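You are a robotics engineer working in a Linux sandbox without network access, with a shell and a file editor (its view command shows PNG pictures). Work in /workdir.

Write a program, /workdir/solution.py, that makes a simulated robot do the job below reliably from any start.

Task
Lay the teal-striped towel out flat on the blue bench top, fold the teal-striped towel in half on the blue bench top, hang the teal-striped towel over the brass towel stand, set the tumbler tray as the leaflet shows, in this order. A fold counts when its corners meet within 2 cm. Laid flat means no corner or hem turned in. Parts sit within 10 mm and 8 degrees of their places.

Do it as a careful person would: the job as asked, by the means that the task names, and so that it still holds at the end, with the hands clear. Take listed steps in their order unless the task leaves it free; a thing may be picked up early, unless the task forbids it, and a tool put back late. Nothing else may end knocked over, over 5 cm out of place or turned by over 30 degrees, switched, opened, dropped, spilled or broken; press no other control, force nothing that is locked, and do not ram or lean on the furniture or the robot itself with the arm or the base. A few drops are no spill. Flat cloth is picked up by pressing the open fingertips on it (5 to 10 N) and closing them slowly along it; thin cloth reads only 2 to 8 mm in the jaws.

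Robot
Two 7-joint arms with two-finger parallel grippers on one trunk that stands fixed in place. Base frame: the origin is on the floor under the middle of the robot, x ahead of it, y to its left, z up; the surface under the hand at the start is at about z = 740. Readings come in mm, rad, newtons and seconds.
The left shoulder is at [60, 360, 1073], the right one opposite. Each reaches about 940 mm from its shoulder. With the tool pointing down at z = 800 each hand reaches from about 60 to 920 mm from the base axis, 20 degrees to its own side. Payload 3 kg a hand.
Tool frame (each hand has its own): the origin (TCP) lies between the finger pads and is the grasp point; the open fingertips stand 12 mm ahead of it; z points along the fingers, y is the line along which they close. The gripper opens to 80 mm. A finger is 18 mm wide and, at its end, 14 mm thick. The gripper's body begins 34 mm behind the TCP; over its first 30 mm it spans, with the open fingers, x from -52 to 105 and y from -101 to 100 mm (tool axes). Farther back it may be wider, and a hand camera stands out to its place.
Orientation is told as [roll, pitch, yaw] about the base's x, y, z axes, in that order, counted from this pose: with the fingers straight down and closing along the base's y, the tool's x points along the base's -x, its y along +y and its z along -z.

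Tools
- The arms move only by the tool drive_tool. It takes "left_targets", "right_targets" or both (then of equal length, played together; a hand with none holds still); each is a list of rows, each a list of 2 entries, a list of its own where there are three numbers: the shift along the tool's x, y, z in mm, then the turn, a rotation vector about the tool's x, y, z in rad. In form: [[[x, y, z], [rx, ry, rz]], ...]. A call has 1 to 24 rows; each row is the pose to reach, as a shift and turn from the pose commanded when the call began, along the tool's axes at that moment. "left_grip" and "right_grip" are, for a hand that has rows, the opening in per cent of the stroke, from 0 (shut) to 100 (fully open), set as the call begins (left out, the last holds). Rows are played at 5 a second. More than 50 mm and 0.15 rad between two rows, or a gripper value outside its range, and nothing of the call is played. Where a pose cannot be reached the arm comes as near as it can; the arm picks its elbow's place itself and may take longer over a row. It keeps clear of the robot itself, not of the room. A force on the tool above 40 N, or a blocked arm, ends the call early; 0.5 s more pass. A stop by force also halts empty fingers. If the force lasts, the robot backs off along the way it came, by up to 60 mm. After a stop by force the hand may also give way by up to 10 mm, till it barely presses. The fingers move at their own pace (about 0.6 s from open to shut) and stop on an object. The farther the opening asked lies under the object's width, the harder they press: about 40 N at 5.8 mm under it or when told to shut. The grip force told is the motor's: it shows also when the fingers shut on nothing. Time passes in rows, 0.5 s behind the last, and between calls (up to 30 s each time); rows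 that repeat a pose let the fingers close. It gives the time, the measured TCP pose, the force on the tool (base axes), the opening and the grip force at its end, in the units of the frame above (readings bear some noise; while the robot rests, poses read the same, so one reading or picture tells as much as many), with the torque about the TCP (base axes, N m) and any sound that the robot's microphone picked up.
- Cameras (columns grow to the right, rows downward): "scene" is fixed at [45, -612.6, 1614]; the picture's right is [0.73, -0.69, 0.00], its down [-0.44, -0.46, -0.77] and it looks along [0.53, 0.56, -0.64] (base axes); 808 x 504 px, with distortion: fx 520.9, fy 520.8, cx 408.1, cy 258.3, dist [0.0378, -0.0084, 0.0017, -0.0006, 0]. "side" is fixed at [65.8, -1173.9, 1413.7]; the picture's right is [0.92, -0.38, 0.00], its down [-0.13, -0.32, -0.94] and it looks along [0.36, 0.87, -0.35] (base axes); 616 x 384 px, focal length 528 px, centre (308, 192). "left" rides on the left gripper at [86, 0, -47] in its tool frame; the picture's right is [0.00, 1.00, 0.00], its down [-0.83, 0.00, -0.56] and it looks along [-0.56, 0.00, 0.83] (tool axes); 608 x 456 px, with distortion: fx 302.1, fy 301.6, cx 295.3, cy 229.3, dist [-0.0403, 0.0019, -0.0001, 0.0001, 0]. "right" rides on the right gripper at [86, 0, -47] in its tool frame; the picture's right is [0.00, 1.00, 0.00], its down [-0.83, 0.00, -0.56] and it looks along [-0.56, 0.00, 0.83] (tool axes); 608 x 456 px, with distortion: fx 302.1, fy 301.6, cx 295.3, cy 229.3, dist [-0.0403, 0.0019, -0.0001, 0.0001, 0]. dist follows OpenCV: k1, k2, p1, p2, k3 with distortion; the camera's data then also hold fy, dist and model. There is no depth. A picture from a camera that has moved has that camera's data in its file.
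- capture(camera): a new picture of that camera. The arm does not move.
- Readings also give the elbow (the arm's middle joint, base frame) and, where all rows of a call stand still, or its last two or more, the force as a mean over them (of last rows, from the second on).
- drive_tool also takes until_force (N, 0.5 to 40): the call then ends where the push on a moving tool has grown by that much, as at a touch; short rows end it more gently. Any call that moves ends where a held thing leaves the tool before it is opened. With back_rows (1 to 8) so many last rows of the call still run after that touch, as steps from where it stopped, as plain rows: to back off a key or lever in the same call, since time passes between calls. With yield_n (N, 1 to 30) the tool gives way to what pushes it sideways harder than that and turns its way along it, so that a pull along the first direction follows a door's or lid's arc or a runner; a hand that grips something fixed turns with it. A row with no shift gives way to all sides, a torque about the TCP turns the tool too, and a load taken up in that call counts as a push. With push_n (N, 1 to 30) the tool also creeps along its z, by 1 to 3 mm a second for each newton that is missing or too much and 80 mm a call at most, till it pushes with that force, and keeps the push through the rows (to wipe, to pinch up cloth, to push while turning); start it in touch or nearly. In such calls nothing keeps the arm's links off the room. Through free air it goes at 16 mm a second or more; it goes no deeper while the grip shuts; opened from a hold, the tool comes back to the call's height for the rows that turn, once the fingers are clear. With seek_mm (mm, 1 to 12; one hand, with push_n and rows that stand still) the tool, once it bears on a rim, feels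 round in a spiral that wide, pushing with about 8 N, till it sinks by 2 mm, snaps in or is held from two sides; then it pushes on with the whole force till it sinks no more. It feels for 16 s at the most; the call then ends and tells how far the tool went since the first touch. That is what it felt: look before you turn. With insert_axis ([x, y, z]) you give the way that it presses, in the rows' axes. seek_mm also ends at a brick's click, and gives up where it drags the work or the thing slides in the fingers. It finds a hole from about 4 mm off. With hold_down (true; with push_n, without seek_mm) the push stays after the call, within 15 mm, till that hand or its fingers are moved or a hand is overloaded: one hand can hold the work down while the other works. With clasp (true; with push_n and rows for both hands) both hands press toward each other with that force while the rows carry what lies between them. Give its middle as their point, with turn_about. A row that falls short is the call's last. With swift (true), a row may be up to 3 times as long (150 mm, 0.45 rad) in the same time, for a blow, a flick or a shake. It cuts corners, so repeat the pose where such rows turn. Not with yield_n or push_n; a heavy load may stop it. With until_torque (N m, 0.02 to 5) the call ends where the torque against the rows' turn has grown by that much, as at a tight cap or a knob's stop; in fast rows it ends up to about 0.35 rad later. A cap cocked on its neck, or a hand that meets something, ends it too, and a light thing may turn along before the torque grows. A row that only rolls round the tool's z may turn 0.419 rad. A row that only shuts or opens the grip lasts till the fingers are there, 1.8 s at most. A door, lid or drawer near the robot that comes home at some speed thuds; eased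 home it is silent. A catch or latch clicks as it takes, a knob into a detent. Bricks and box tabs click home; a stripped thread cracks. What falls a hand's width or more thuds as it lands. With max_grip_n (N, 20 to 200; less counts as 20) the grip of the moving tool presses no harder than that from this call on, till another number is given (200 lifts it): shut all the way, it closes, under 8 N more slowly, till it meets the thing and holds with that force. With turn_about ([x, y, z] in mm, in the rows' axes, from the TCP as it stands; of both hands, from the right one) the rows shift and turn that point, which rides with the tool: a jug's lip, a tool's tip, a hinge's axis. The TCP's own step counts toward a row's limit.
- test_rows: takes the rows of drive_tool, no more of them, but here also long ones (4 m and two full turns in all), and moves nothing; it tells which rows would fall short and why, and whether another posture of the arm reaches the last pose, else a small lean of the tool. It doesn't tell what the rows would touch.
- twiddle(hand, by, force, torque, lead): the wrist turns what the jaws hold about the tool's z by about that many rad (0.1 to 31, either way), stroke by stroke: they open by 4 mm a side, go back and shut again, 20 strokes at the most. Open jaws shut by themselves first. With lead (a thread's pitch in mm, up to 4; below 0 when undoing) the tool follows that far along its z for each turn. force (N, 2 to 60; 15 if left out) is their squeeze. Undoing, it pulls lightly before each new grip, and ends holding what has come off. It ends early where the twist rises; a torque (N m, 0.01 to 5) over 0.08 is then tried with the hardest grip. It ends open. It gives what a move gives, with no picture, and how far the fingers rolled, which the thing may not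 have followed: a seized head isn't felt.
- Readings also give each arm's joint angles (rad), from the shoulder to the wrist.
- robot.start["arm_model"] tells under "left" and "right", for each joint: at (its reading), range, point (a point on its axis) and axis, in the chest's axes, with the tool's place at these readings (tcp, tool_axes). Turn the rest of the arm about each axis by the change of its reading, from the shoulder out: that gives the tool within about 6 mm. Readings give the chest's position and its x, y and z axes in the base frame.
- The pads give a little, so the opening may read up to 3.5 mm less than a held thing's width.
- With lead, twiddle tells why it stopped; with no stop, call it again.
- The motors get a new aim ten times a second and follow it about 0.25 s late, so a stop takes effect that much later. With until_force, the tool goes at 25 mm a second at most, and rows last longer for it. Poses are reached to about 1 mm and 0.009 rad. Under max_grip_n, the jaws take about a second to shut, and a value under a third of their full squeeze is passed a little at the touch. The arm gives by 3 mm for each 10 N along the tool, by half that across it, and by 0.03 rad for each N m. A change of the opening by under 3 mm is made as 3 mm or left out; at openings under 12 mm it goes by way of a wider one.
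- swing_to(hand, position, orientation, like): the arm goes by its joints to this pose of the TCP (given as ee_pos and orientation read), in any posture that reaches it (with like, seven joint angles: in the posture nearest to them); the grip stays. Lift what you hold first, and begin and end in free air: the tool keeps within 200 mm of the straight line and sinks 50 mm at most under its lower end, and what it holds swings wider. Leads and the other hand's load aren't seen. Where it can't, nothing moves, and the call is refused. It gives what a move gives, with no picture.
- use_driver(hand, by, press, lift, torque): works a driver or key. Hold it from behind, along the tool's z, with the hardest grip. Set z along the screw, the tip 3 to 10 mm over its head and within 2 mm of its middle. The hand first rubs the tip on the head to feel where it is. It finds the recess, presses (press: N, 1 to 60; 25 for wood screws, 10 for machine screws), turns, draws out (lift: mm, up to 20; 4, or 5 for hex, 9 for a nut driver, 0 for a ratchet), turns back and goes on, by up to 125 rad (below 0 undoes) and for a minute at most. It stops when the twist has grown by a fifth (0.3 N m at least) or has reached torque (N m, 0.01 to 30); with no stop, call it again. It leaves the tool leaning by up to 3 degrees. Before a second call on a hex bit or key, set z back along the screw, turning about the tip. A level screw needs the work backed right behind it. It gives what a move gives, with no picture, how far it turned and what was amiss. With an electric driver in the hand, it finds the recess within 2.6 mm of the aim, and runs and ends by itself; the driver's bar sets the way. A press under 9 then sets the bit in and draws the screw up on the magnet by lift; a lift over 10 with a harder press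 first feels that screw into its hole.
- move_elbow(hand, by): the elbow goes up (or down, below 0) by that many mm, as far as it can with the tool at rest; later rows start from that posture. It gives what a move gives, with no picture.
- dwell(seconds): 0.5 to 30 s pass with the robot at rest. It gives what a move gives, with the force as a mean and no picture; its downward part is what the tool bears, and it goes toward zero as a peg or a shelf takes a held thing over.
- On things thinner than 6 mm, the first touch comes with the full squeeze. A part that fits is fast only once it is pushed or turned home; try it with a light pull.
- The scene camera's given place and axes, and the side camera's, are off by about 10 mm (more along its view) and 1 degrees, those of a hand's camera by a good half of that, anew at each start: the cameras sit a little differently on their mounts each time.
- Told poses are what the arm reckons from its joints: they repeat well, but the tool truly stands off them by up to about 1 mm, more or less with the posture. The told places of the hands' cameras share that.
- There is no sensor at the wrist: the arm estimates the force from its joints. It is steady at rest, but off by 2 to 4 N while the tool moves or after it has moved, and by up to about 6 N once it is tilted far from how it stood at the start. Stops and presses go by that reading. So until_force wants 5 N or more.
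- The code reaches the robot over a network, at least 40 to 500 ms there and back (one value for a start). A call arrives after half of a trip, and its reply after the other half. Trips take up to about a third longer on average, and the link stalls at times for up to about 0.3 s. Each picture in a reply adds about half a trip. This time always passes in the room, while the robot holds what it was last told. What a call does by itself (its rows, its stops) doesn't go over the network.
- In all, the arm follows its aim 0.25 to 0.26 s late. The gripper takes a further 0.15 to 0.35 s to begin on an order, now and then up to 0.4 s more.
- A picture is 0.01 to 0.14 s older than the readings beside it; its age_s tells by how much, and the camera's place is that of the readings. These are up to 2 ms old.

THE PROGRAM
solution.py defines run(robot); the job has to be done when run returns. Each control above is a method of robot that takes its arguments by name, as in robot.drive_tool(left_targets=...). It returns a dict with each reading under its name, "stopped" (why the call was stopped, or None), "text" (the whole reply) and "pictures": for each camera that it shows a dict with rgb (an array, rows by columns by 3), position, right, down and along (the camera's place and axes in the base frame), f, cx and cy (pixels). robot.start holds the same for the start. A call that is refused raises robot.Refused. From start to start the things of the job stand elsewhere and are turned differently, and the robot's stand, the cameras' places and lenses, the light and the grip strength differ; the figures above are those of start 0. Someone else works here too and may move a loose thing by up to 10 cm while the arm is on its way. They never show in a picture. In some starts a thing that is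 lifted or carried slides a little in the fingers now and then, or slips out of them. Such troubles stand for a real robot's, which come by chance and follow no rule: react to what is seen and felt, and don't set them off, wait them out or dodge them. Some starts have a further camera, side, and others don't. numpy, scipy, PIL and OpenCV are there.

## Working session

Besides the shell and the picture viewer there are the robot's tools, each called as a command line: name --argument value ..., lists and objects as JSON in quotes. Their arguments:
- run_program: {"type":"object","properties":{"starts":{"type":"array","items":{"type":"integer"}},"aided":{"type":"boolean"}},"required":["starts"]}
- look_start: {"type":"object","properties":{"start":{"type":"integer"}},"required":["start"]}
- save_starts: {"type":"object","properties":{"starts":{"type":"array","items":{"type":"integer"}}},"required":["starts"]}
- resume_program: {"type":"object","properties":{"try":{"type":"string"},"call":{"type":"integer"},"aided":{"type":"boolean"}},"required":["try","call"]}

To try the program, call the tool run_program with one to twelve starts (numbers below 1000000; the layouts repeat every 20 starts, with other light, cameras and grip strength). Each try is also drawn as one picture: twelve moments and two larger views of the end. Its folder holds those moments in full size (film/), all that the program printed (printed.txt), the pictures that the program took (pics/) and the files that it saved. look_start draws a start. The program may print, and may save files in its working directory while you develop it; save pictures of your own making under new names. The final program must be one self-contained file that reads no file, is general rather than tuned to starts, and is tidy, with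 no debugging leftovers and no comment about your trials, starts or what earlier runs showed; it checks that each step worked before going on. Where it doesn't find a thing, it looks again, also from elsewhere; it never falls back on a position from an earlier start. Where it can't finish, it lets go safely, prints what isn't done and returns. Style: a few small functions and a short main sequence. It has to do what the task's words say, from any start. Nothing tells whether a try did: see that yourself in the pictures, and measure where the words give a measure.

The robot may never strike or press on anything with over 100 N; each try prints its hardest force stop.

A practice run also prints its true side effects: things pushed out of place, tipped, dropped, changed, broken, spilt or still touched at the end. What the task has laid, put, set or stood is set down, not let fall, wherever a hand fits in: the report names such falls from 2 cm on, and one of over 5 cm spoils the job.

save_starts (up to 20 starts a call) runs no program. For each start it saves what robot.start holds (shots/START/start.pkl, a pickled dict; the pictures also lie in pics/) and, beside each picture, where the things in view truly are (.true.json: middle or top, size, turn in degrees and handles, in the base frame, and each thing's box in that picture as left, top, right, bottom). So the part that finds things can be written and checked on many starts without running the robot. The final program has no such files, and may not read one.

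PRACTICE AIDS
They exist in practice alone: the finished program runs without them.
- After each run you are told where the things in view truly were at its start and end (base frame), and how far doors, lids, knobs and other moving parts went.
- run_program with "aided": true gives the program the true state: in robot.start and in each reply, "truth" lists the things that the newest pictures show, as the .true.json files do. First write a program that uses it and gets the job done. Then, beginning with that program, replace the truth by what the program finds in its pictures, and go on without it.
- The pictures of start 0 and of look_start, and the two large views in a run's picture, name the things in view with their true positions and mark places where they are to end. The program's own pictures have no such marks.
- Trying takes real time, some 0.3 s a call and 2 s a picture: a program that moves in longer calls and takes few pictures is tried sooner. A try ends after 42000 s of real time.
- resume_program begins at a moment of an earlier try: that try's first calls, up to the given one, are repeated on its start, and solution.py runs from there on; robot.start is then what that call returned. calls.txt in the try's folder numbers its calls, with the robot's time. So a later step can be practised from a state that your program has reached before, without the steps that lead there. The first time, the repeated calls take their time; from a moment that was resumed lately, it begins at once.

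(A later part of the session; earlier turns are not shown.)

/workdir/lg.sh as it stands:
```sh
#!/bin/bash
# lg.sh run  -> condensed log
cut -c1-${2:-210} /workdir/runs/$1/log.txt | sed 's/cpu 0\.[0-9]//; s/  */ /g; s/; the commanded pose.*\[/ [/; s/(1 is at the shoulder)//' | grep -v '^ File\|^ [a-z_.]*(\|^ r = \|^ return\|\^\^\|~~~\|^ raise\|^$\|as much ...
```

```bash
cd /workdir && cat src/p6.py; cat f.sh; cat tmp/pp.py tmp/rv.py tmp/ed.py; ls runs | tail -30
```

```text
# ------------------------------------------------------------ setting the tray

HOVER = BENCH + 180                        # the hand looks at a thing from this height
MAT_REACH, MAT_LEAN = 72, 43               # from the fingers to a held mat's lower edge; its lean
GLASS_GRIP, GLASS_PITCH = 63, 15           # the grip's distance from a glass's mouth; the hand's lean
YAWS = sorted(range(-60, 151, 15), key=lambda yaw: abs(yaw - 30))


def glance(cell, xy, distance, yaw):
    """The right camera's slanted view of a spot, if possible along a yaw."""
    ways = [[viewpoint(xy, distance + extra, other, 25, 10)]
            for extra in (0, 120) for other in sorted(YAWS, key=lambda other: abs(other - yaw))]
    cell.go("right", ways, 80, "look at the bench", enough=25)
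    return cell.look("right")


def find(cell, name, models, span, taken=()):
    """Look for a thing from one side after another, until a look agrees with its noted place or
    with the look before, and note it anew. Gives the number of the model that fits, and the view."""
    spots, earlier = bench_spots(cell), [cell.places[name]] * len(models)
    spots = spots[np.linalg.norm(spots - cell.places[name][:2], axis=1) < span]
    for spot in taken:
        spots = spots[np.linalg.norm(spots - spot, axis=1) > MAT_RADIUS + 10]
    for look, yaw in enumerate(np.roll([30, 105, -45, 75], -cell.setbacks)):
        view = glance(cell, cell.places[name], 180 + span + 30 * look, yaw)
        matches = [search([view], model, spots, range(0, 360, 15))[0] for model in models]
        fits = [fit - np.linalg.norm(place[:2] - other[:2]) / 50 for (place, fit), other in zip(matches, earlier)]
        if max(fits) > 0.48:
            cell.note(name, matches[np.argmax(fits)].place)
            return np.argmax(fits), view
        earlier = [match.place if match.score > 0.5 else other for match, other in zip(matches, earlier)]
    raise Setback("the %s was not found" % name)


def hover_over(cell, poses, opening, name):
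    """Bring the hand over the first of the poses that it can go down to; gives that and the view."""
    ways = [[shifted(pose, dz=HOVER - pose[2]), pose] for pose in poses]
    return cell.go("right", ways, opening, "take the " + name, [name], 10)[-1], cell.look("right")


def pick_up(cell, name, pose, width, rise=50):
    cell.move({"right": [shifted(pose, dz=40)]})
    if cell.move({"right": [pose]}, step=4, until_force=8):
        cell.move({"right": [shifted(cell.pose("right"), dz=1.5)]})
    cell.grip("right", 0, max_grip_n=30)
    if abs(cell.width("right") - width) > 4:
        raise Setback("the fingers missed the " + name)
    cell.load = name
    cell.bodies.pop(name, None)
    cell.move({"right": [shifted(pose, dz=rise)]}, step=20)


def set_down(cell, poses, opening):
    """Carry the load to the first of the poses that has room, and lower it until it touches."""
    name = cell.load
    ways = [[shifted(pose, dz=45), pose] for pose in poses]
    pose = cell.go("right", ways, opening, "set the %s down" % name, ["tray"], 10)[-1]
    cell.move({"right": [shifted(pose, dz=20)]}, step=15)
    if not cell.move({"right": [shifted(pose, dz=-20)]}, step=4, until_force=5):
        raise Setback("the %s did not touch down" % name)
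    cell.note(name, pose[[0, 1, 5]])
    cell.load = None


def open_and_rise(cell, opening, hand="right"):
    cell.grip(hand, opening)
    pose = backed_off(cell.pose(hand), 40)
    cell.move({hand: [pose, shifted(pose, dz=40)]}, step=20)


def ring_spot(cell, side):
    """The middle of the tray's left (1) or right (-1) ring."""
    tray = cell.places["tray"]
    return tray[:2] + side * RING_OFFSET * unit(wrap(tray[2], 90, 180))


def take_racked_mat(cell):
    """Take a mat out of the rack by its faces."""
    height = MAT_CENTRE + MAT_REACH - MAT_RADIUS
    for slot in SLOTS:
        place = np.array([*put([[0, slot, 0]], cell.places["rack"])[0, :2], cell.places["rack"][2]])
        poses = [hand_pose(place, height, wrap(place[2], middle, 180)) for middle in (20, 130)]
        pose, view = hover_over(cell, poses, 24, "rack")
        place, fit = locate([view], rim_model(), pose[[0, 1, 5]], 12, 8)
        if fit > 0.5:
            return pick_up(cell, "mat", hand_pose(place, height, place[2]), 5, HOVER - height)
    find(cell, "rack", [rack_model(SLOTS), rack_model(SLOTS[:1])], 150)
    raise Setback("the rack has been moved")


def lay_mat(cell, spot):
    """Stand the mat's edge in a ring, leaning, and let it sink flat on the opening fingers."""
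    edges = [hand_pose(spot + MAT_RADIUS * unit(yaw + 90 * lean), TRAY_FLOOR + 2, yaw, 0, lean * MAT_LEAN)
             for yaw in YAWS for lean in (1, -1)]
    set_down(cell, [backed_off(edge, MAT_REACH) for edge in edges], 76)
    cell.move({"right": [shifted(cell.pose("right"), dz=1.5)]}, 40, hold=3)
    cell.grip("right", 76)
    cell.move({"right": [backed_off(cell.pose("right"), 24)]}, step=6)
    cell.move({"right": [shifted(cell.pose("right"), dz=60)]})


def move_fallen_mat(cell, spot, taken):
    """Take a mat that lies flat by its rim, and put it in a ring."""
    try:
        find(cell, "mat", [mat_model(BENCH + 6), mat_model(MAT_TOP + 3)], 250, taken)
    except Setback:
        del cell.bodies["mat"]
        raise
    middle = cell.places["mat"][:2]
    try:
        pose, view = hover_over(cell, [hand_pose(middle, BENCH + 11, yaw) for yaw in YAWS], 80, "mat")
    except OutOfReach:
        others = cell.obstacles(["mat"])[:, :2]
        outward = sorted(map(unit, range(0, 360, 20)),
                         key=lambda way: -np.linalg.norm(others - middle - 50 * way, axis=1).min())
        return slide(cell, "right", [(middle + 24 * way, middle + 84 * way) for way in outward[:6]], 0, BENCH + 8)
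    pose[:2] = max((locate([view], mat_model(z), cell.places["mat"], 15) for z in (BENCH + 6, MAT_TOP + 3)),
                   key=lambda match: match.score).place[:2]
    pick_up(cell, "mat", pose, 2 * MAT_RADIUS - 1)
    set_down(cell, [hand_pose(spot, MAT_TOP + 9, yaw) for yaw in YAWS], 80)
    open_and_rise(cell, 80)


def mat_step(cell, side, filled):
    """Tells whether a ring has its mat; if not, does the next thing toward that."""
    view = find(cell, "tray", [tray_model()], 120)[1]
    spot = ring_spot(cell, side)
    place, fit = locate([view], mat_model(MAT_TOP), np.array([*spot, 0]), 24)
    if fit > 0.45:
        cell.bodies.pop("mat", None)
        if np.linalg.norm(spot - place[:2]) < 4.5:
            return True
        slide(cell, "right", [(place[:2], spot)], 0, MAT_TOP + 2)
    elif "mat" in cell.bodies:
        move_fallen_mat(cell, spot, [ring_spot(cell, other) for other in filled])
    else:
        take_racked_mat(cell)
        lay_mat(cell, spot)
    return False


def stand_up(cell, colour):
    """Pick up a glass that lies on its side and stand it mouth down on a free spot. If the hand
    has no room to lean as that takes, only lay the glass there."""
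    place = cell.places[colour]
    spot = put([[GLASS_HEIGHT / 2 - GLASS_GRIP, 0, 0]], place)[0]
    poses = [hand_pose(spot, BENCH + glass_radius(GLASS_GRIP), wrap(place[2] + turn, MID_YAW["right"]), pitch)
             for turn, pitch in ((180, 52), (0, -24), (180, 0), (0, 0), (180, -15), (0, 15), (180, 15))]
    pose = hover_over(cell, poses, 80, colour)[0]
    leans = abs(pose[4]) > 20
    pick_up(cell, colour, pose, 50, 150 if leans else 60)
    z, pitch = (BENCH + GLASS_GRIP, pose[4] - np.sign(pose[4]) * 94) if leans else pose[[2, 4]]
    free = lattice(cell.front + np.array([220, 140]), cell.places["tray"][1] + np.array([260, 340, 180]), YAWS[::2])
    set_down(cell, [hand_pose(place, z, place[2], pitch) for place in free], 80)
    open_and_rise(cell, 80)


def glass_step(cell, colour, side):
    """Tells whether a glass stands on its mat; if not, does the next thing toward that."""
    find(cell, "tray", [tray_model()], 120)
    spot, floors = ring_spot(cell, side), (BENCH, MAT_TOP)
    best = find(cell, colour, [standing_model(colour, z) for z in floors] + [lying_model(colour)], 160)[0]
    if best == 2:
        return stand_up(cell, colour)
    if np.linalg.norm(cell.places[colour][:2] - spot) < 45:
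        best = 1
    poses = [hand_pose(cell.places[colour], floors[best] + GLASS_GRIP, yaw, GLASS_PITCH) for yaw in YAWS]
    pose, view = hover_over(cell, poses, 80, colour)
    place, fit = locate([view], standing_model(colour, floors[best]), pose[[0, 1, 5]], 15, 16)
    if fit < 0.55:
        raise Setback("the %s glass has been moved" % colour)
    if np.linalg.norm(place[:2] - spot) < 6:
        return True
    pick_up(cell, colour, hand_pose(place, pose[2], pose[5], GLASS_PITCH), 50)
    set_down(cell, [hand_pose(spot, MAT_TOP + GLASS_GRIP, yaw, GLASS_PITCH) for yaw in YAWS], 72)
    open_and_rise(cell, 72)
    return False
#!/bin/bash
# f.sh run [width] -> log without tracebacks
/workdir/lg.sh $1 260 | cut -c1-${2:-170} | grep -v 'Traceback\|^ [a-z]* *[a-z]*[ =(].*[^0-9.]$\|run_path\|^ usable\|^ [a-z_, ]* = \|^ lambda\|^ push_n'
import cv2,glob,sys,numpy as np
# pp.py scale cols run:n,n,n run:n
sc,cols=float(sys.argv[1]),int(sys.argv[2]); ims=[]
for a in sys.argv[3:]:
    r,ns=a.split(':')
    for n in ns.split(','):
        f=glob.glob(f'/workdir/runs/{r}/pics/{int(n):03d}_*.png')[0]; im=cv2.resize(cv2.imread(f),(608,456)); cv2.putText(im,r[-3:]+':'+n,(5,22),0,.7,(0,0,255),2); ims.append(im)
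while len(ims)%cols: ims.append(ims[0]*0)
cv2.imwrite('/workdir/tmp/s.png',cv2.resize(np.vstack([np.hstack(ims[i:i+cols]) for i in range(0,len(ims),cols)]),None,fx=sc,fy=sc,interpolation=cv2.INTER_AREA))
# offline views of run pictures
import pickle,time,glob,json,sys
exec(''.join(open(f).read() for f in sorted(glob.glob('/workdir/src/p[1-9].py'))))
np.set_printoptions(precision=1,suppress=True,linewidth=200)
sys.path.insert(0,'/workdir'); from lib0 import pic
NOM=np.array([[0,1,0],[-0.829,0,-0.559],[-0.559,0,0.829]]).T
def pose_of(p):
    R=np.column_stack([p[k] for k in('right','down','along')])@NOM.T
    return np.r_[p['position']-R@CAMERA,Rotation.from_matrix(R@np.diag([-1,1,-1])).as_euler('xyz',degrees=True)]
def st(run): return pickle.load(open(f'/workdir/runs/{run}/survey.pkl','rb'))
def view(run,n,opening=80,base=None):
    f=glob.glob(f'/workdir/runs/{run}/pics/{n:03d}_*t.png')[0]; h=f[:-4].split('_')[-1]; d=st(base or run); p=pic(f)
    return View(p,d['mounts'][h]).classify(d['tints'][h],pose_of(p),opening)
def ortho(v,c,hx=200,hy=300,res=1.0,z=CLOTH,name=None):
    xs=c[0]+np.arange(hx,-hx,-res); ys=c[1]+np.arange(hy,-hy,-res)
    P=lattice(xs,ys,[z]).reshape(len(xs),len(ys),3)
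    im=np.nan_to_num(v.read(v.rgb.astype('f4') if name is None else v.maps[name]*255,P)).astype('u1')
    im=np.ascontiguousarray(im[...,::-1]) if name is None else cv2.cvtColor(im,cv2.COLOR_GRAY2BGR)
    def to(xy): return (int(round((ys[0]-xy[1])/res)),int(round((xs[0]-xy[0])/res)))
    return im,to
def tile(ims,cols,out='/workdir/tmp/s.png'):
    ims=list(ims)
    while len(ims)%cols: ims.append(ims[0]*0)
    cv2.imwrite(out,np.vstack([np.hstack(ims[i:i+cols]) for i in range(0,len(ims),cols)]))
def sub(f,a,b,n=1):
    p=open('/workdir/src/'+f).read(); assert p.count(a)>=1,(f,a); open('/workdir/src/'+f,'w').write(p.replace(a,b) if n==0 else p.replace(a,b,n))
def between_(f,a,b,new):
    p=open('/workdir/src/'+f).read(); i=p.index(a); j=p.index(b,i+1) if b else len(p); open('/workdir/src/'+f,'w').write(p[:i]+new+p[j:])
053_start83
054_start300
054_start301
054_start302
054_start304
054_start305
054_start308
054_start310
054_start311
054_start315
054_start316
054_start318
054_start329
055_start301
056_start301
057_start301
058_start301
059_start305
060_start401
060_start403
060_start405
060_start406
060_start407
060_start409
060_start410
060_start411
060_start412
060_start417
060_start418
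060_start419
```

```bash
cd /workdir && ls runs/060_start409 runs/060_start411; ./f.sh 060_start409 200 | grep -v "locate\|posture\| edge -\?1 " | head -70
```

```text
runs/060_start409:
calls.txt
film.png
flat.pkl
log.txt
printed.txt
solution.py
survey.pkl

runs/060_start411:
calls.txt
film.png
flat.pkl
log.txt
printed.txt
solution.py
survey.pkl
[ 9.4] CHECKPOINT survey
[ 18.6] flat [0.66, 0.87, 0.75, 0.5] [357. 228. 354. 357.] [344. 195. 375. -19. 538. 211. 488. 141.]
[ 18.6] plan_flat first [438. 170. 0.] L [ 335. 149. 1134. 0. 9. 0.] 0.0 R [ 420. -449. 1120. -0. 0. 32.] 80.0 
[ 31.8] pinch left L [ 342. 191. 757. 0. -0. -113.] 6.6 R [ 420. -450. 1120. -0. 0. 32.] 80.0 
[ 50.5] pinch right L [374. 314. 827. 0. 0. -90.] 5.9 R [374. -13. 756. -0. -0. 81.] 5.2 
[ 50.5] take_near_edge L [374. 314. 827. 0. 0. -90.] 5.9 R [374. -13. 756. -0. -0. 81.] 5.2 
[ 65.5] spread L [335. 389. 773. -0. 45. -90.] 5.2 R [336. -48. 771. -1. 0. 90.] 4.4 
[ 75.9] flat [0.68, 0.94, 0.84, 0.82] [68. 39. 68. 32.] [337. 418. 302. 16. 527. 430. 554. -8.]
[ 75.9] blunt [10. 4. 5. 3.]
[ 79.6] plan_flat edge [438. 170. 0.] L [ 420. 450. 1120. 0. -0. -32.] 0.0 R [ 422. -450. 1119. 0. 0. 33.] 80.0 
[ 95.5] missed left [333. 404. 761. -1. 30. -63.] [331. 414. -82.]
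[106.9] pinch left L [345. 399. 761. 0. 30. -77.] 3.7 R [ 422. -450. 1119. 0. 0. 33.] 80.0 
[118.0] pinch right L [345. 399. 761. 0. 30. -77.] 3.7 R [301. 23. 756. -0. -1. 92.] 4.2 
[132.5] spread L [335. 388. 773. 0. 45. -90.] 3.6 R [337. -49. 772. -0. -0. 90.] 4.1 
[146.4] flat [0.79, 0.96, 0.85, 0.84] [84. 19. 84. 26.] [280. 416. 310. -21. 451. 449. 562. 23.]
[146.4] blunt [11. 3. 5. 4.]
[150.2] plan_flat edge [438. 170. 0.] L [ 420. 451. 1120. -0. 0. -33.] 0.0 R [ 420. -450. 1120. 0. 0. 33.] 80.0 
[153.1] SETBACK there is no room to pinch the towel flat_step>pinch>go>choose
[153.1] lay_down L [ 420. 450. 1120. -0. 0. -32.] 0.0 R [ 420. -450. 1120. 0. 0. 33.] 80.0 
[157.7] flat [0.81, 0.95, 0.83, 0.84] [84. 18. 84. 27.] [281. 414. 310. -22. 451. 449. 563. 22.]
[157.7] blunt [23. 4. 5. 4.]
[171.9] slide left L [332. 276. 843. -0. 30. -65.] 0.0 R [ 420. -450. 1120. 0. -0. 32.] 80.0 
[171.9] untuck L [332. 276. 843. -0. 30. -65.] 0.0 R [ 420. -450. 1120. 0. -0. 32.] 80.0 
[176.5] flat [0.7, 0.95, 0.85, 0.84] [78. 15. 78. 32.] [298. 418. 310. -21. 476. 445. 563. 19.]
[176.5] blunt [2. 3. 6. 3.]
[180.1] plan_flat diagonal [468. 135. 0.] L [ 420. 450. 1120. 0. 0. -32.] 0.0 R [ 420. -450. 1120. -0. -0. 33.] 80.0 
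[196.3] pinch right L [ 420. 450. 1120. -0. 0. -33.] 80.0 R [314. -23. 756. 0. -0. 28.] 12.4 
[196.3] take_any_end right L [ 420. 450. 1120. -0. 0. -33.] 80.0 R [314. -23. 756. 0. -0. 28.] 12.4 
[212.4] trail right L [ 420. 450. 1120. 0. 0. -32.] 80.0 R [380. -11. 840. -0. 0. 90.] 12.8 
[220.1] SETBACK an arm did not reach its pose flat_step>take_diagonal>take_lowest_corner>pinch>move
[226.8] put_down L [ 344. 302. 811. -0. -0. -136.] 44.3 R [357. -10. 808. -0. 0. 90.] 43.8 
[226.8] lay_down L [ 344. 302. 811. -0. -0. -136.] 44.3 R [357. -10. 808. -0. 0. 90.] 43.8 
[241.5] flat [0.66, 0.45, 0.87, 0.86] [212. 176. 212. 204.] [310. 269. 360. -38. 347. 295. 470. 8.]
[241.5] plan_flat edge [438. 170. 0.] L [ 287. 149. 1126. -0. 2. 0.] 0.0 R [ 420. -451. 1118. 0. 0. 32.] 79.8 
[252.9] pinch left L [351. 289. 757. 0. 10. -64.] 3.8 R [ 420. -451. 1118. 0. 0. 32.] 79.8 
[266.6] pinch right L [351. 288. 758. 0. 10. -64.] 3.7 R [446. 40. 770. 0. 10. 105.] 6.5 
[282.6] spread L [336. 388. 771. 1. 45. -90.] 3.5 R [336. -52. 771. -1. 0. 90.] 4.6 
[296.9] flat [0.49, 0.87, 0.76, 0.94] [ 42. 138. 62. 138.] [ 325. 375. 293. -61. 533. 318. 406. -103.]
[296.9] plan_flat edge [438. 170. 0.] L [ 349. 170. 1126. 0. 2. 0.] 0.0 R [ 422. -450. 1119. 0. -0. 33.] 79.8 
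[308.9] pinch left L [ 534. 315. 757. 0. 0. -104.] 4.3 R [ 421. -450. 1119. 0. -0. 33.] 79.8 
[312.4] SETBACK there is no room to pinch the towel flat_step>pinch>go>choose
[317.1] put_down L [ 511. 314. 804. 0. 0. -104.] 44.3 R [ 420. -450. 1119. -0. -0. 32.] 79.8 
[317.1] lay_down L [ 511. 314. 804. 0. 0. -104.] 44.3 R [ 420. -450. 1119. -0. -0. 32.] 79.8 
[325.8] flat [0.68, 0.88, 0.79, 0.94] [ 39. 137. 56. 137.] [ 338. 381. 293. -61. 547. 315. 406. -103.]
[325.8] plan_flat diagonal [468. 135. 0.] L [ 393. 169. 1134. 0. 9. 0.] 0.0 R [ 420. -450. 1121. 0. 0. 32.] 79.8 
[346.9] pinch right L [ 421. 449. 1119. 0. -0. -33.] 79.7 R [298. -67. 758. 0. 0. 12.] 3.5 
[346.9] take_any_end right L [ 421. 449. 1119. 0. -0. -33.] 79.7 R [298. -67. 758. 0. 0. 12.] 3.5 
[363.2] trail right L [ 420. 450. 1121. 0. -0. -33.] 79.7 R [381. -12. 840. -0. 0. 90.] 3.1 
[381.2] pinch left L [ 348. 257. 756. 0. 0. -146.] 4.3 R [381. -12. 841. -0. 0. 90.] 3.1 
[387.2] put_down L [ 348. 257. 756. 0. -0. -145.] 4.3 R [358. -11. 807. -0. 0. 90.] 43.4 
[406.2] trail left L [381. 309. 840. 0. -0. -90.] 4.2 R [ 419. -449. 1121. 0. -0. 32.] 79.4 
[427.0] pinch right L [380. 310. 840. 0. -0. -90.] 4.2 R [350. 11. 756. -0. -1. 10.] 7.4 
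[442.5] spread L [365. 352. 772. 0. 24. -90.] 4.1 R [366. -84. 770. -0. -0. 90.] 4.1 
[454.1] flat [0.76, 0.71, 0.72, 0.72] [ 88. 97. 152. 152.] [388. 376. 380. -92. 559. 280. 565. -7.]
[454.1] plan_flat edge [438. 170. 0.] L [ 423. 135. 1134. 0. 9. 0.] 0.0 R [ 420. -449. 1120. -0. -0. 33.] 80.0 
[470.2] missed left [ 553. 277. 758. 0. 0. -135.] [551. 278. 224.]
[486.6] pinch left L [ 556. 277. 756. 0. 0. -169.] 3.2 R [ 420. -450. 1120. -0. -0. 33.] 80.0 
[488.6] SETBACK there is no room to pinch the towel flat_step>pinch>go>choose
[493.4] put_down L [ 533. 278. 803. 0. 0. -169.] 43.8 R [ 420. -450. 1120. -0. 0. 33.] 80.0 
[493.4] lay_down L [ 533. 278. 803. 0. 0. -169.] 43.8 R [ 420. -450. 1120. -0. 0. 33.] 80.0 
[504.7] flat [0.67, 0.8, 0.87, 0.77] [251. 62. 251. 83.] [412. 393. 389. -87. 407. 397. 567. -5.]
[504.7] plan_flat edge [438. 170. 0.] L [ 472. 135. 1137. -0. 16. 1.] 0.0 R [ 420. -450. 1120. -0. -0. 33.] 80.0 
[517.4] pinch left L [519. 315. 756. -0. 0. -50.] 2.6 R [ 420. -450. 1120. -0. -0. 33.] 80.0 
[519.1] SETBACK there is no room to pinch the towel flat_step>pinch>go>choose
[523.9] put_down L [496. 316. 802. -0. 0. -50.] 43.6 R [ 420. -450. 1120. -0. 0. 32.] 80.0 
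[523.9] lay_down L [496. 316. 802. -0. 0. -50.] 43.6 R [ 420. -450. 1120. -0. 0. 32.] 80.0 
[527.8] SETBACK there is no room to pinch the towel towel_steps>persist
[527.8] lay_down L [496. 314. 883. -0. 0. -50.] 65.6 R [ 420. -450. 1120. -0. -0. 33.] 80.0 
[532.4] flat [0.68, 0.8, 0.86, 0.78] [251. 55. 251. 86.] [435. 403. 392. -87. 429. 407. 574. 2.]
[532.4] plan_flat diagonal [468. 135. 0.] L [ 424. 134. 1134. 0. 9. 0.] 0.0 R [ 420. -450. 1120. 0. 0. 33.] 80.0 
```

```bash
cd /workdir && ./f.sh 060_start411 200 | grep -v "locate\| edge -\?1 " | head -120; cat tmp/t6.py; cat tmp/plan.py; cat src/layouts.py | cut -c1-300
```

```text
[ 8.2] CHECKPOINT survey
[ 16.3] flat [0.86, 0.88, 0.45, 0.51] [297. 316. 316. 297.] [322. 289. 275. 95. 325. 283. 316. 76.]
[ 16.3] plan_flat first [436. 169. 0.] L [ 335. 150. 1134. -0. 9. -0.] 0.0 R [ 420. -450. 1119. -0. -0. 32.] 80.0 
[ 28.2] pinch left L [ 320. 274. 758. 0. 30. -101.] 2.8 R [ 420. -449. 1119. -0. -0. 32.] 80.0 
[ 43.4] pinch right L [400. 315. 828. -0. -0. -90.] 2.5 R [279. 100. 757. 0. -0. 53.] 4.6 
[ 43.4] take_near_edge L [400. 315. 828. -0. -0. -90.] 2.5 R [279. 100. 757. 0. -0. 53.] 4.6 
[ 59.7] spread L [332. 387. 772. 0. 45. -90.] 2.5 R [336. -47. 771. -1. -0. 90.] 4.6 
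[ 69.6] flat [0.86, 0.88, 0.85, 0.79] [63. 62. 6. 63.] [316. 316. 336. -62. 558. 391. 580. -45.]
[ 69.6] blunt [5. 7. 3. 3.]
[ 79.0] slide left L [298. 322. 844. 0. 30. -65.] 0.0 R [ 421. -449. 1121. -0. 0. 33.] 79.6 
[ 79.0] smooth left L [298. 322. 844. 0. 30. -65.] 0.0 R [ 421. -449. 1121. -0. 0. 33.] 79.6 
[ 83.2] flat [0.91, 0.9, 0.87, 0.84] [5. 7. 3. 7.] [282. 369. 334. -62. 539. 402. 584. -38.]
[ 83.2] blunt [3. 7. 3. 2.]
[ 83.2] CHECKPOINT flat
[ 86.2] hem_shift [-65. 80.] L [ 421. 9. 1086. 0. 9. 0.] 0.0 R [ 419. -450. 1121. 0. -0. 32.] 79.6 
[ 95.6] slide left L [383. 142. 852. 0. 0. -65.] 69.7 R [ 420. -450. 1120. 0. -0. 32.] 79.6 
[ 99.8] hem_shift L [ 357. 92. 1087. -0. 9. 0.] 0.0 R [ 420. -450. 1120. 0. 1. 32.] 79.6 
[108.3] pinch left L [276. 27. 756. -0. -0. 3.] 6.0 R [ 420. -450. 1120. 0. 1. 32.] 79.6 
[121.5] pinch right L [283. 48. 798. -18. -0. 3.] 6.0 R [518. 38. 758. -1. 10. 187.] 4.4 
[121.5] plan_fold [320. 164. 0.] L [283. 48. 798. -18. -0. 3.] 6.0 R [518. 38. 758. -1. 10. 187.] 4.4 
 [126.3] posture driv left [ 352. 198. 1117.] [ -0. -0. -50.] off 259 [-1.5, 1.1, 2.3, 2.5, -0.7, 1.6, 0.3]
 [130.3] posture driv left [ 276. 292. 1234.] [ -0. -0. -90.] off 296 [-1.5, 1.4, 2.7, 2.4, -0.5, 2.0, -0.3]
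 [134.2] posture driv left [600. 292. 980.] [ -0. 0. -90.] off 276 [-1.2, 1.4, 1.7, 2.1, -1.3, 1.6, -0.7]
[140.6] lower [320. 164. 0.] [324. 169. -1.] [3. 3.] 253.0
[145.9] SETBACK an arm did not reach its pose fold_step>fold_over>release>move
[145.9] lay_down L [336. 295. 796. 1. 0. -91.] 43.7 R [331. 42. 810. -0. -0. 89.] 44.4 
[161.6] SETBACK the towel's hem was not found fold_step>find_hem
[161.6] lay_down L [ 332. 9. 1087. 0. 16. -0.] 0.0 R [ 420. -449. 1121. -0. 0. 32.] 80.0 
[164.4] SETBACK the towel's hem was not found fold_step>find_hem
[164.4] lay_down L [ 248. 9. 1080. -0. 2. 0.] 0.0 R [ 420. -450. 1121. -0. 0. 32.] 80.0 
[164.4] SETBACK the towel's hem was not found towel_steps>persist
[164.4] lay_down L [ 248. 9. 1080. -0. 2. 0.] 0.0 R [ 420. -450. 1121. -0. 0. 32.] 80.0 
[168.4] flat [0.47, 0.78, 0.78, 0.55] [475. 242. 242. 475.] [345. 71. 347. 299. 346. 299. 346. 36.]
[168.4] plan_flat diagonal [456. 149. 0.] L [ 328. 169. 1137. 0. 16. -0.] 0.0 R [ 420. -450. 1120. 0. -0. 32.] 80.0 cpu 1.4
[183.8] pinch left L [343. 288. 760. 0. 10. -69.] 4.6 R [ 420. -450. 1120. -0. 0. 32.] 80.0 
[183.8] take_any_end left L [343. 288. 760. 0. 10. -69.] 4.6 R [ 420. -450. 1120. -0. 0. 32.] 80.0 
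[198.3] trail left L [381. 308. 839. 0. -0. -90.] 4.4 R [ 420. -450. 1120. -0. 0. 32.] 80.0 
[215.5] pinch right L [381. 308. 839. 0. -0. -90.] 4.4 R [443. 38. 753. -0. -0. 92.] 8.5 
[221.8] put_down L [358. 306. 807. 0. 0. -90.] 43.5 R [443. 38. 753. -0. -0. 92.] 8.5 
[238.4] trail right L [ 420. 452. 1120. -0. -0. -32.] 79.6 R [381. -12. 841. -0. -0. 90.] 4.8 
[256.7] pinch left L [ 392. 202. 755. 1. 0. -173.] 6.7 R [381. -11. 841. -0. -0. 90.] 4.8 
[273.6] spread L [354. 369. 772. 0. 35. -90.] 6.4 R [355. -71. 771. -0. 0. 90.] 4.6 
[283.4] flat [0.63, 0.4, 0.89, 0.88] [ 77. 241. 241. 206.] [358. 395. 494. -9. 552. 254. 576. 21.]
[283.4] plan_flat edge [436. 169. 0.] L [ 460. 148. 1137. 0. 16. -0.] 0.0 R [ 423. -450. 1120. 0. 0. 33.] 79.8 
[297.6] pinch left L [356. 371. 758. 0. 30. -44.] 6.9 R [ 422. -450. 1120. 0. 0. 33.] 79.8 
[309.4] missed right [568. 34. 759. -0. 30. 129.] [573. 27. 109.]
[319.0] pinch right L [356. 371. 758. 0. 30. -44.] 6.7 R [568. 42. 760. 0. 30. 138.] 3.7 
[322.2] SETBACK an arm did not reach its pose flat_step>spread>carry>move
 [326.7] posture driv left [ 479. 302. 1141.] [ 0. 5. -82.] off 166 [1.2, -0.7, -0.9, 2.3, -0.6, 1.4, -0.8]
 [338.9] posture driv left [328. 300. 807.] [ 0. -0. -90.] off -197 [2.1, 0.6, -1.4, 3.0, 1.4, 0.6, -2.3]
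[338.9] put_down L [328. 300. 807. 0. -0. -90.] 44.4 R [329. 0. 809. 0. 0. 90.] 43.7 
[338.9] lay_down L [328. 300. 807. 0. -0. -90.] 44.4 R [329. 0. 809. 0. 0. 90.] 43.7 
 [340.5] posture driv left [328. 300. 807.] [ 0. -0. -90.] off -196 [2.1, 0.6, -1.4, 3.0, 1.4, 0.6, -2.3]
 [342.1] posture driv left [328. 299. 887.] [ 0. -0. -90.] off -213 [2.5, 0.8, -2.0, 3.0, 1.1, 0.9, -2.1]
 [352.0] posture driv left [ 289. 148. 1126.] [-0. 2. 0.] off -313 [2.5, 1.5, -2.3, 2.5, 0.9, 1.9, -0.2]
[358.0] flat [0.41, 0.75, 0.45, 0.8] [399. 403. 403. 399.] [352. 325. 305. -6. 403. 35. 445. 266.]
[358.0] plan_flat edge [436. 169. 0.] L [ 289. 149. 1126. -0. 2. 0.] 0.0 R [ 419. -451. 1120. 0. 0. 33.] 79.6 
[377.3] pinch left L [411. 286. 763. 0. 0. -92.] 8.7 R [ 419. -451. 1120. 0. 0. 33.] 79.6 
[392.7] missed right [305. 6. 763. -0. 0. 87.] [304. 6. 87.]
[407.3] missed right [299. 14. 766. -0. -0. 78.] [291. 11. 78.]
[409.7] SETBACK the fingers did not catch the towel flat_step>pinch
[413.8] put_down L [389. 286. 807. 0. 0. -92.] 44.2 R [291. 11. 856. -0. 0. 78.] 36.1 
[413.8] lay_down L [389. 286. 807. 0. 0. -92.] 44.2 R [291. 11. 856. -0. 0. 78.] 36.1 
[427.1] flat [0.68, 0.77, 0.79, 0.77] [390. 184. 314. 390.] [335. 328. 277. 4. 327. 326. 440. 271.]
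[427.1] plan_flat diagonal [456. 149. 0.] L [ 337. 150. 1134. -0. 9. 0.] 0.0 R [ 421. -449. 1121. -0. 0. 33.] 80.0 cpu 1.6
[447.6] pinch right L [ 421. 449. 1120. 0. 0. -33.] 79.8 R [396. -19. 760. -0. 20. 154.] 8.5 
[447.6] take_any_end right L [ 421. 449. 1120. 0. 0. -33.] 79.8 R [396. -19. 760. -0. 20. 154.] 8.5 
[463.4] trail right L [ 420. 450. 1120. 0. 0. -32.] 79.8 R [380. -11. 840. 0. 0. 90.] 7.6 
[474.5] pinch left L [315. 187. 756. -0. -0. -54.] 4.8 R [380. -12. 840. 0. 0. 90.] 7.8 
[480.6] put_down L [315. 187. 756. -0. -1. -54.] 4.8 R [357. -11. 808. 0. 0. 90.] 43.7 
 [484.3] posture driv right [ 420. -451. 1120.] [ 0. -0. 33.] off -214 [-2.4, 0.9, 2.3, 2.5, -0.6, 1.4, -0.3]
 [496.5] posture driv left [ 379. 22. 1311.] [ 0. -45. -90.] off 137 [1.5, -0.7, -0.6, 2.3, 0.1, 0.9, -0.7]
 [500.3] posture driv left [ 379. 237. 1099.] [ -0. -20. -90.] off 179 [1.0, -1.0, -0.7, 2.7, -0.3, 1.1, -0.9]
[503.9] trail left L [379. 308. 839. 0. -0. -90.] 4.6 R [ 420. -451. 1121. 0. -0. 33.] 79.8 
[519.5] pinch right L [379. 308. 839. 0. -0. -90.] 4.6 R [338. 62. 759. -1. 0. 55.] 7.4 
[535.5] spread L [354. 370. 771. 1. 36. -90.] 4.6 R [352. -70. 773. -0. -0. 90.] 6.2 
[546.5] flat [0.85, 0.73, 0.86, 0.55] [ 70. 113. 196. 196.] [335. 404. 366. -98. 529. 264. 549. 20.]
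[546.5] plan_flat edge [436. 169. 0.] L [ 411. 150. 1135. 0. 9. -0.] 0.0 R [ 419. -450. 1120. 0. -0. 33.] 80.0 
 [555.1] posture driv left [342. 384. 763.] [ 0. 30. -49.] off -137 [1.1, 0.4, -0.8, 2.8, -0.0, 0.5, -0.6]
 [556.3] posture driv left [342. 383. 757.] [ 0. 30. -49.] off -141 [1.0, 0.4, -0.8, 2.8, 0.0, 0.5, -0.6]
 [558.0] stop/sound: stopped in row 2 (left hand): the force on the tool passed its limit at 41 N (the readings are from after the stop) []
 [558.0] posture driv left [343. 382. 755.] [ 0. 30. -49.] off -141 [1.0, 0.4, -0.8, 2.8, 0.0, 0.5, -0.6]
 [559.4] posture driv left [342. 382. 755.] [ 0. 30. -49.] off -141 [1.0, 0.4, -0.8, 2.8, 0.0, 0.5, -0.6]
[559.4] pinch left L [342. 382. 755. 0. 30. -49.] 6.9 R [ 418. -450. 1120. 0. -0. 33.] 80.0 
[577.0] pinch right L [342. 382. 755. 0. 30. -49.] 6.9 R [568. 55. 759. 0. 30. 169.] 7.6 
 [580.2] posture driv left [ 400. 317. 1032.] [ 0. 26. -54.] off 140 [1.2, -0.6, -0.9, 2.5, -0.6, 1.5, -0.2]
 [583.4] posture driv left [ 534. 364. 1119.] [ 0. 0. -90.] off 210 [1.4, -0.8, -1.1, 2.2, -0.7, 1.4, -1.0]
 [585.2] posture driv left [ 536. 387. 1120.] [ 0. 0. -90.] off 212 [1.4, -0.8, -1.1, 2.2, -0.7, 1.4, -1.1]
[592.8] spread L [332. 386. 772. -0. 45. -90.] 4.8 R [335. -47. 773. -0. -0. 90.] 3.7 
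 [607.7] posture driv left [ 391. 170. 1135.] [-0. 9. 0.] off -217 [2.4, 0.9, -2.2, 2.3, 0.6, 1.6, -0.1]
[612.8] flat [0.75, 0.77, 0.86, 0.85] [26. 26. 2. 22.] [294. 360. 282. -54. 550. 378. 535. -63.]
[612.8] blunt [9. 0. 2. 3.]
[621.1] slide left L [337. 356. 843. 0. 30. -40.] 0.0 R [ 420. -451. 1118. 0. 0. 33.] 79.8 
[621.1] smooth left L [337. 356. 843. 0. 30. -40.] 0.0 R [ 420. -451. 1118. 0. 0. 33.] 79.8 
[624.9] flat [0.83, 0.9, 0.82, 0.84] [5. 4. 5. 4.] [298. 388. 281. -54. 550. 377. 534. -62.]
[624.9] blunt [5. 2. 1. 3.]
[624.9] CHECKPOINT flat
[628.1] hem_shift [-19. 100.] L [ 378. 2. 1086. 0. 9. -0.] 0.0 R [ 420. -450. 1120. -0. -0. 32.] 79.8 
[637.8] slide left L [394. 154. 853. 0. 0. -65.] 69.7 R [ 420. -450. 1120. 0. -0. 32.] 79.8 
[641.5] hem_shift L [ 361. 102. 1086. 0. 9. 0.] 0.0 R [ 420. -450. 1119. -0. 0. 33.] 79.8 
[651.0] pinch left L [270. 56. 756. -0. -0. -4.] 6.2 R [ 420. -450. 1119. -0. 0. 33.] 79.8 
[664.0] pinch right L [276. 76. 798. -18. -0. -4.] 6.2 R [508. 24. 758. -0. 10. 170.] 4.4 
[664.0] plan_fold [320. 164. 0.] L [276. 76. 798. -18. -0. -4.] 6.2 R [508. 24. 758. -0. 10. 170.] 4.4 
 [671.2] posture driv left [ 364. 217. 1143.] [ -0. 0. -57.] off -150 [-0.2, -0.8, 0.5, 2.5, 0.4, 1.4, -0.9]
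[681.2] lower [320. 164. 0.] [319. 173. -0.] [ 6. 22.] 243.0
[681.2] plan_fold [320. 164. 0.] L [435. 291. 859. 0. -0. -90.] 6.2 R [435. 38. 859. -0. -0. 90.] 4.1 
[694.6] lower [320. 164. 0.] [321. 176. -1.] [ 6. 22.] 243.0
[694.6] plan_fold [320. 164. 0.] L [435. 291. 860. -0. -0. -90.] 6.2 R [434. 37. 860. 0. 0. 90.] 4.1 
[708.1] lower [320. 164. 0.] [321. 173. -1.] [ 7. 23.] 241.0
[708.1] SETBACK a corner of the hem stays turned in fold_step>fold_over>lay_lower_half
[715.5] put_down L [414. 290. 808. -0. 0. -90.] 43.9 R [412. 37. 808. 0. 0. 90.] 44.2 
[715.5] lay_down L [414. 290. 808. -0. 0. -90.] 43.9 R [412. 37. 808. 0. 0. 90.] 44.2 
[731.0] SETBACK the towel's hem was not found fold_step>find_hem
[731.0] lay_down L [ 406. 91. 1086. 0. 16. -0.] 0.0 R [ 420. -450. 1120. 0. 0. 33.] 80.0 
[734.7] SETBACK the towel's hem was not found fold_step>find_hem
[734.7] lay_down L [ 321. 90. 1080. 0. 2. -0.] 0.0 R [ 420. -450. 1120. 0. 0. 32.] 80.0 
[734.7] SETBACK the towel's hem was not found towel_steps>persist
[734.7] lay_down L [ 321. 90. 1080. 0. 2. -0.] 0.0 R [ 420. -450. 1120. 0. 0. 32.] 80.0 
[739.4] flat [0.37, 0.55, 0.35, 0.42] [332. 243. 243. 332.] [346. 225. 390. 26. 385. 293. 341. 47.]
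[739.4] plan_flat diagonal [456. 149. 0.] L [ 409. 250. 1136. -0. 16. -0.] 0.0 R [ 420. -450. 1120. 0. 0. 33.] 80.0 cpu 1.6
exec(open('/workdir/tmp/rv.py').read())
class R: start={}
d=pickle.load(open('/workdir/runs/054_start308/hang.pkl','rb'))
c=Cell(R); c.front=d['front']; c.places=d['places']; c.bodies=d['bodies']; c.shapes=d['shapes']
c.bodies["rack"] = put(rack_shape(()), c.places["rack"])
print(c.places)
place=np.array([452,-434,175.]); c.note('green',place)
spot = put([[GLASS_HEIGHT / 2 - GLASS_GRIP, 0, 0]], place)[0]
for turn in (180,0):
    for pitch in (-35,-24,-10,0,15,30,40,52,60):
        p=hand_pose(spot, BENCH + glass_radius(GLASS_GRIP), wrap(place[2] + turn, MID_YAW["right"]), pitch)
        way=[shifted(p, dz=HOVER - p[2]), p]
        print(turn,pitch,p, [ (n, round(c.clearance('right',between(way,25),80,[m for m in c.bodies if m!=n]))) for n in c.bodies if n not in('green','stand')])
import pickle,time,glob
exec(''.join(open(f).read() for f in sorted(glob.glob('/workdir/src/p[1-9].py'))+['/workdir/src/layouts.py']))
np.set_printoptions(precision=0,suppress=True,linewidth=200)
class R: start={}
def mk(s):
    c=Cell(R); layout(c,s); c.reaches=lambda p:True
    return c
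def who(c,h,poses,opening=20,without=('tray',)):
    out=[]
    for p in poses:
        best=(99,'')
        for n in c.bodies:
            if n in without: continue
            r=c.clearance(h,[p],opening,[m for m in c.bodies if m!=n])
            best=min(best,(r,n))
        sv=c.bodies; c.bodies={'x':np.array([[9e3,0,0]])}; r=c.clearance(h,[p],opening); c.bodies=sv
        if r<=best[0]+1e-6: best=(r,'sh')
        out.append('%s%d'%(best[1][:2],best[0]))
    return ' '.join(out)
LAYOUTS={0: {'front': 266, 'leaf': [[657.3, 15.4, -2.0], 217], 'stand': [507.5, 410.8, -1.1], 'tray': [405.7, -219.2, 97.6], 'rack': [556.8, -202.6, -4.2], 'green': [538.5, -311.6, 0.0], 'brown': [702.0, -356.0, 0.0]}, 1: {'front': 364, 'leaf': [[798.6, -119.4, -0.5], 212], 'stand': [609.2, 411.0, -
def layout(cell,s):
    d=LAYOUTS[s]; cell.front=d['front']; cell.shapes['leaflet']=leaflet_shape(d['leaf'][1]); cell.note('leaflet',np.array(d['leaf'][0]))
    for n in THINGS: cell.note(n,np.array(d[n]))
import re
def why(robot,cell,wps):
    poses=[np.array([cell.pose(h) for h in HANDS])]+list(wps)
    rows={h+'_targets':rows_from(cell.pose(h),np.array(wps)[:,i]) for i,h in enumerate(HANDS)}
    try: t=robot.test_rows(**rows)['text']
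    except robot.Refused as e: return 'REF '+str(e)[:80]
    if 'short' not in t: return 'ok'
    return t
def short(t):
    if t=='ok': return t
    m=re.findall(r'(left|right) hand would fall short: row ([\d]+)[^(]*\(row \d+: ([^;]*); short by ([\d.]+) mm and ([\d.]+)',t)
    return '|'.join('%s%s %s %d/%.1f'%(a[0][0],a[1],a[2].replace('the arm would meet the','').replace('at its end','').replace('(1 is at the shoulder)','').replace('joint ','j').strip()[:12],float(a[3]),float(a[4])) for a in m) or t[:200]
```

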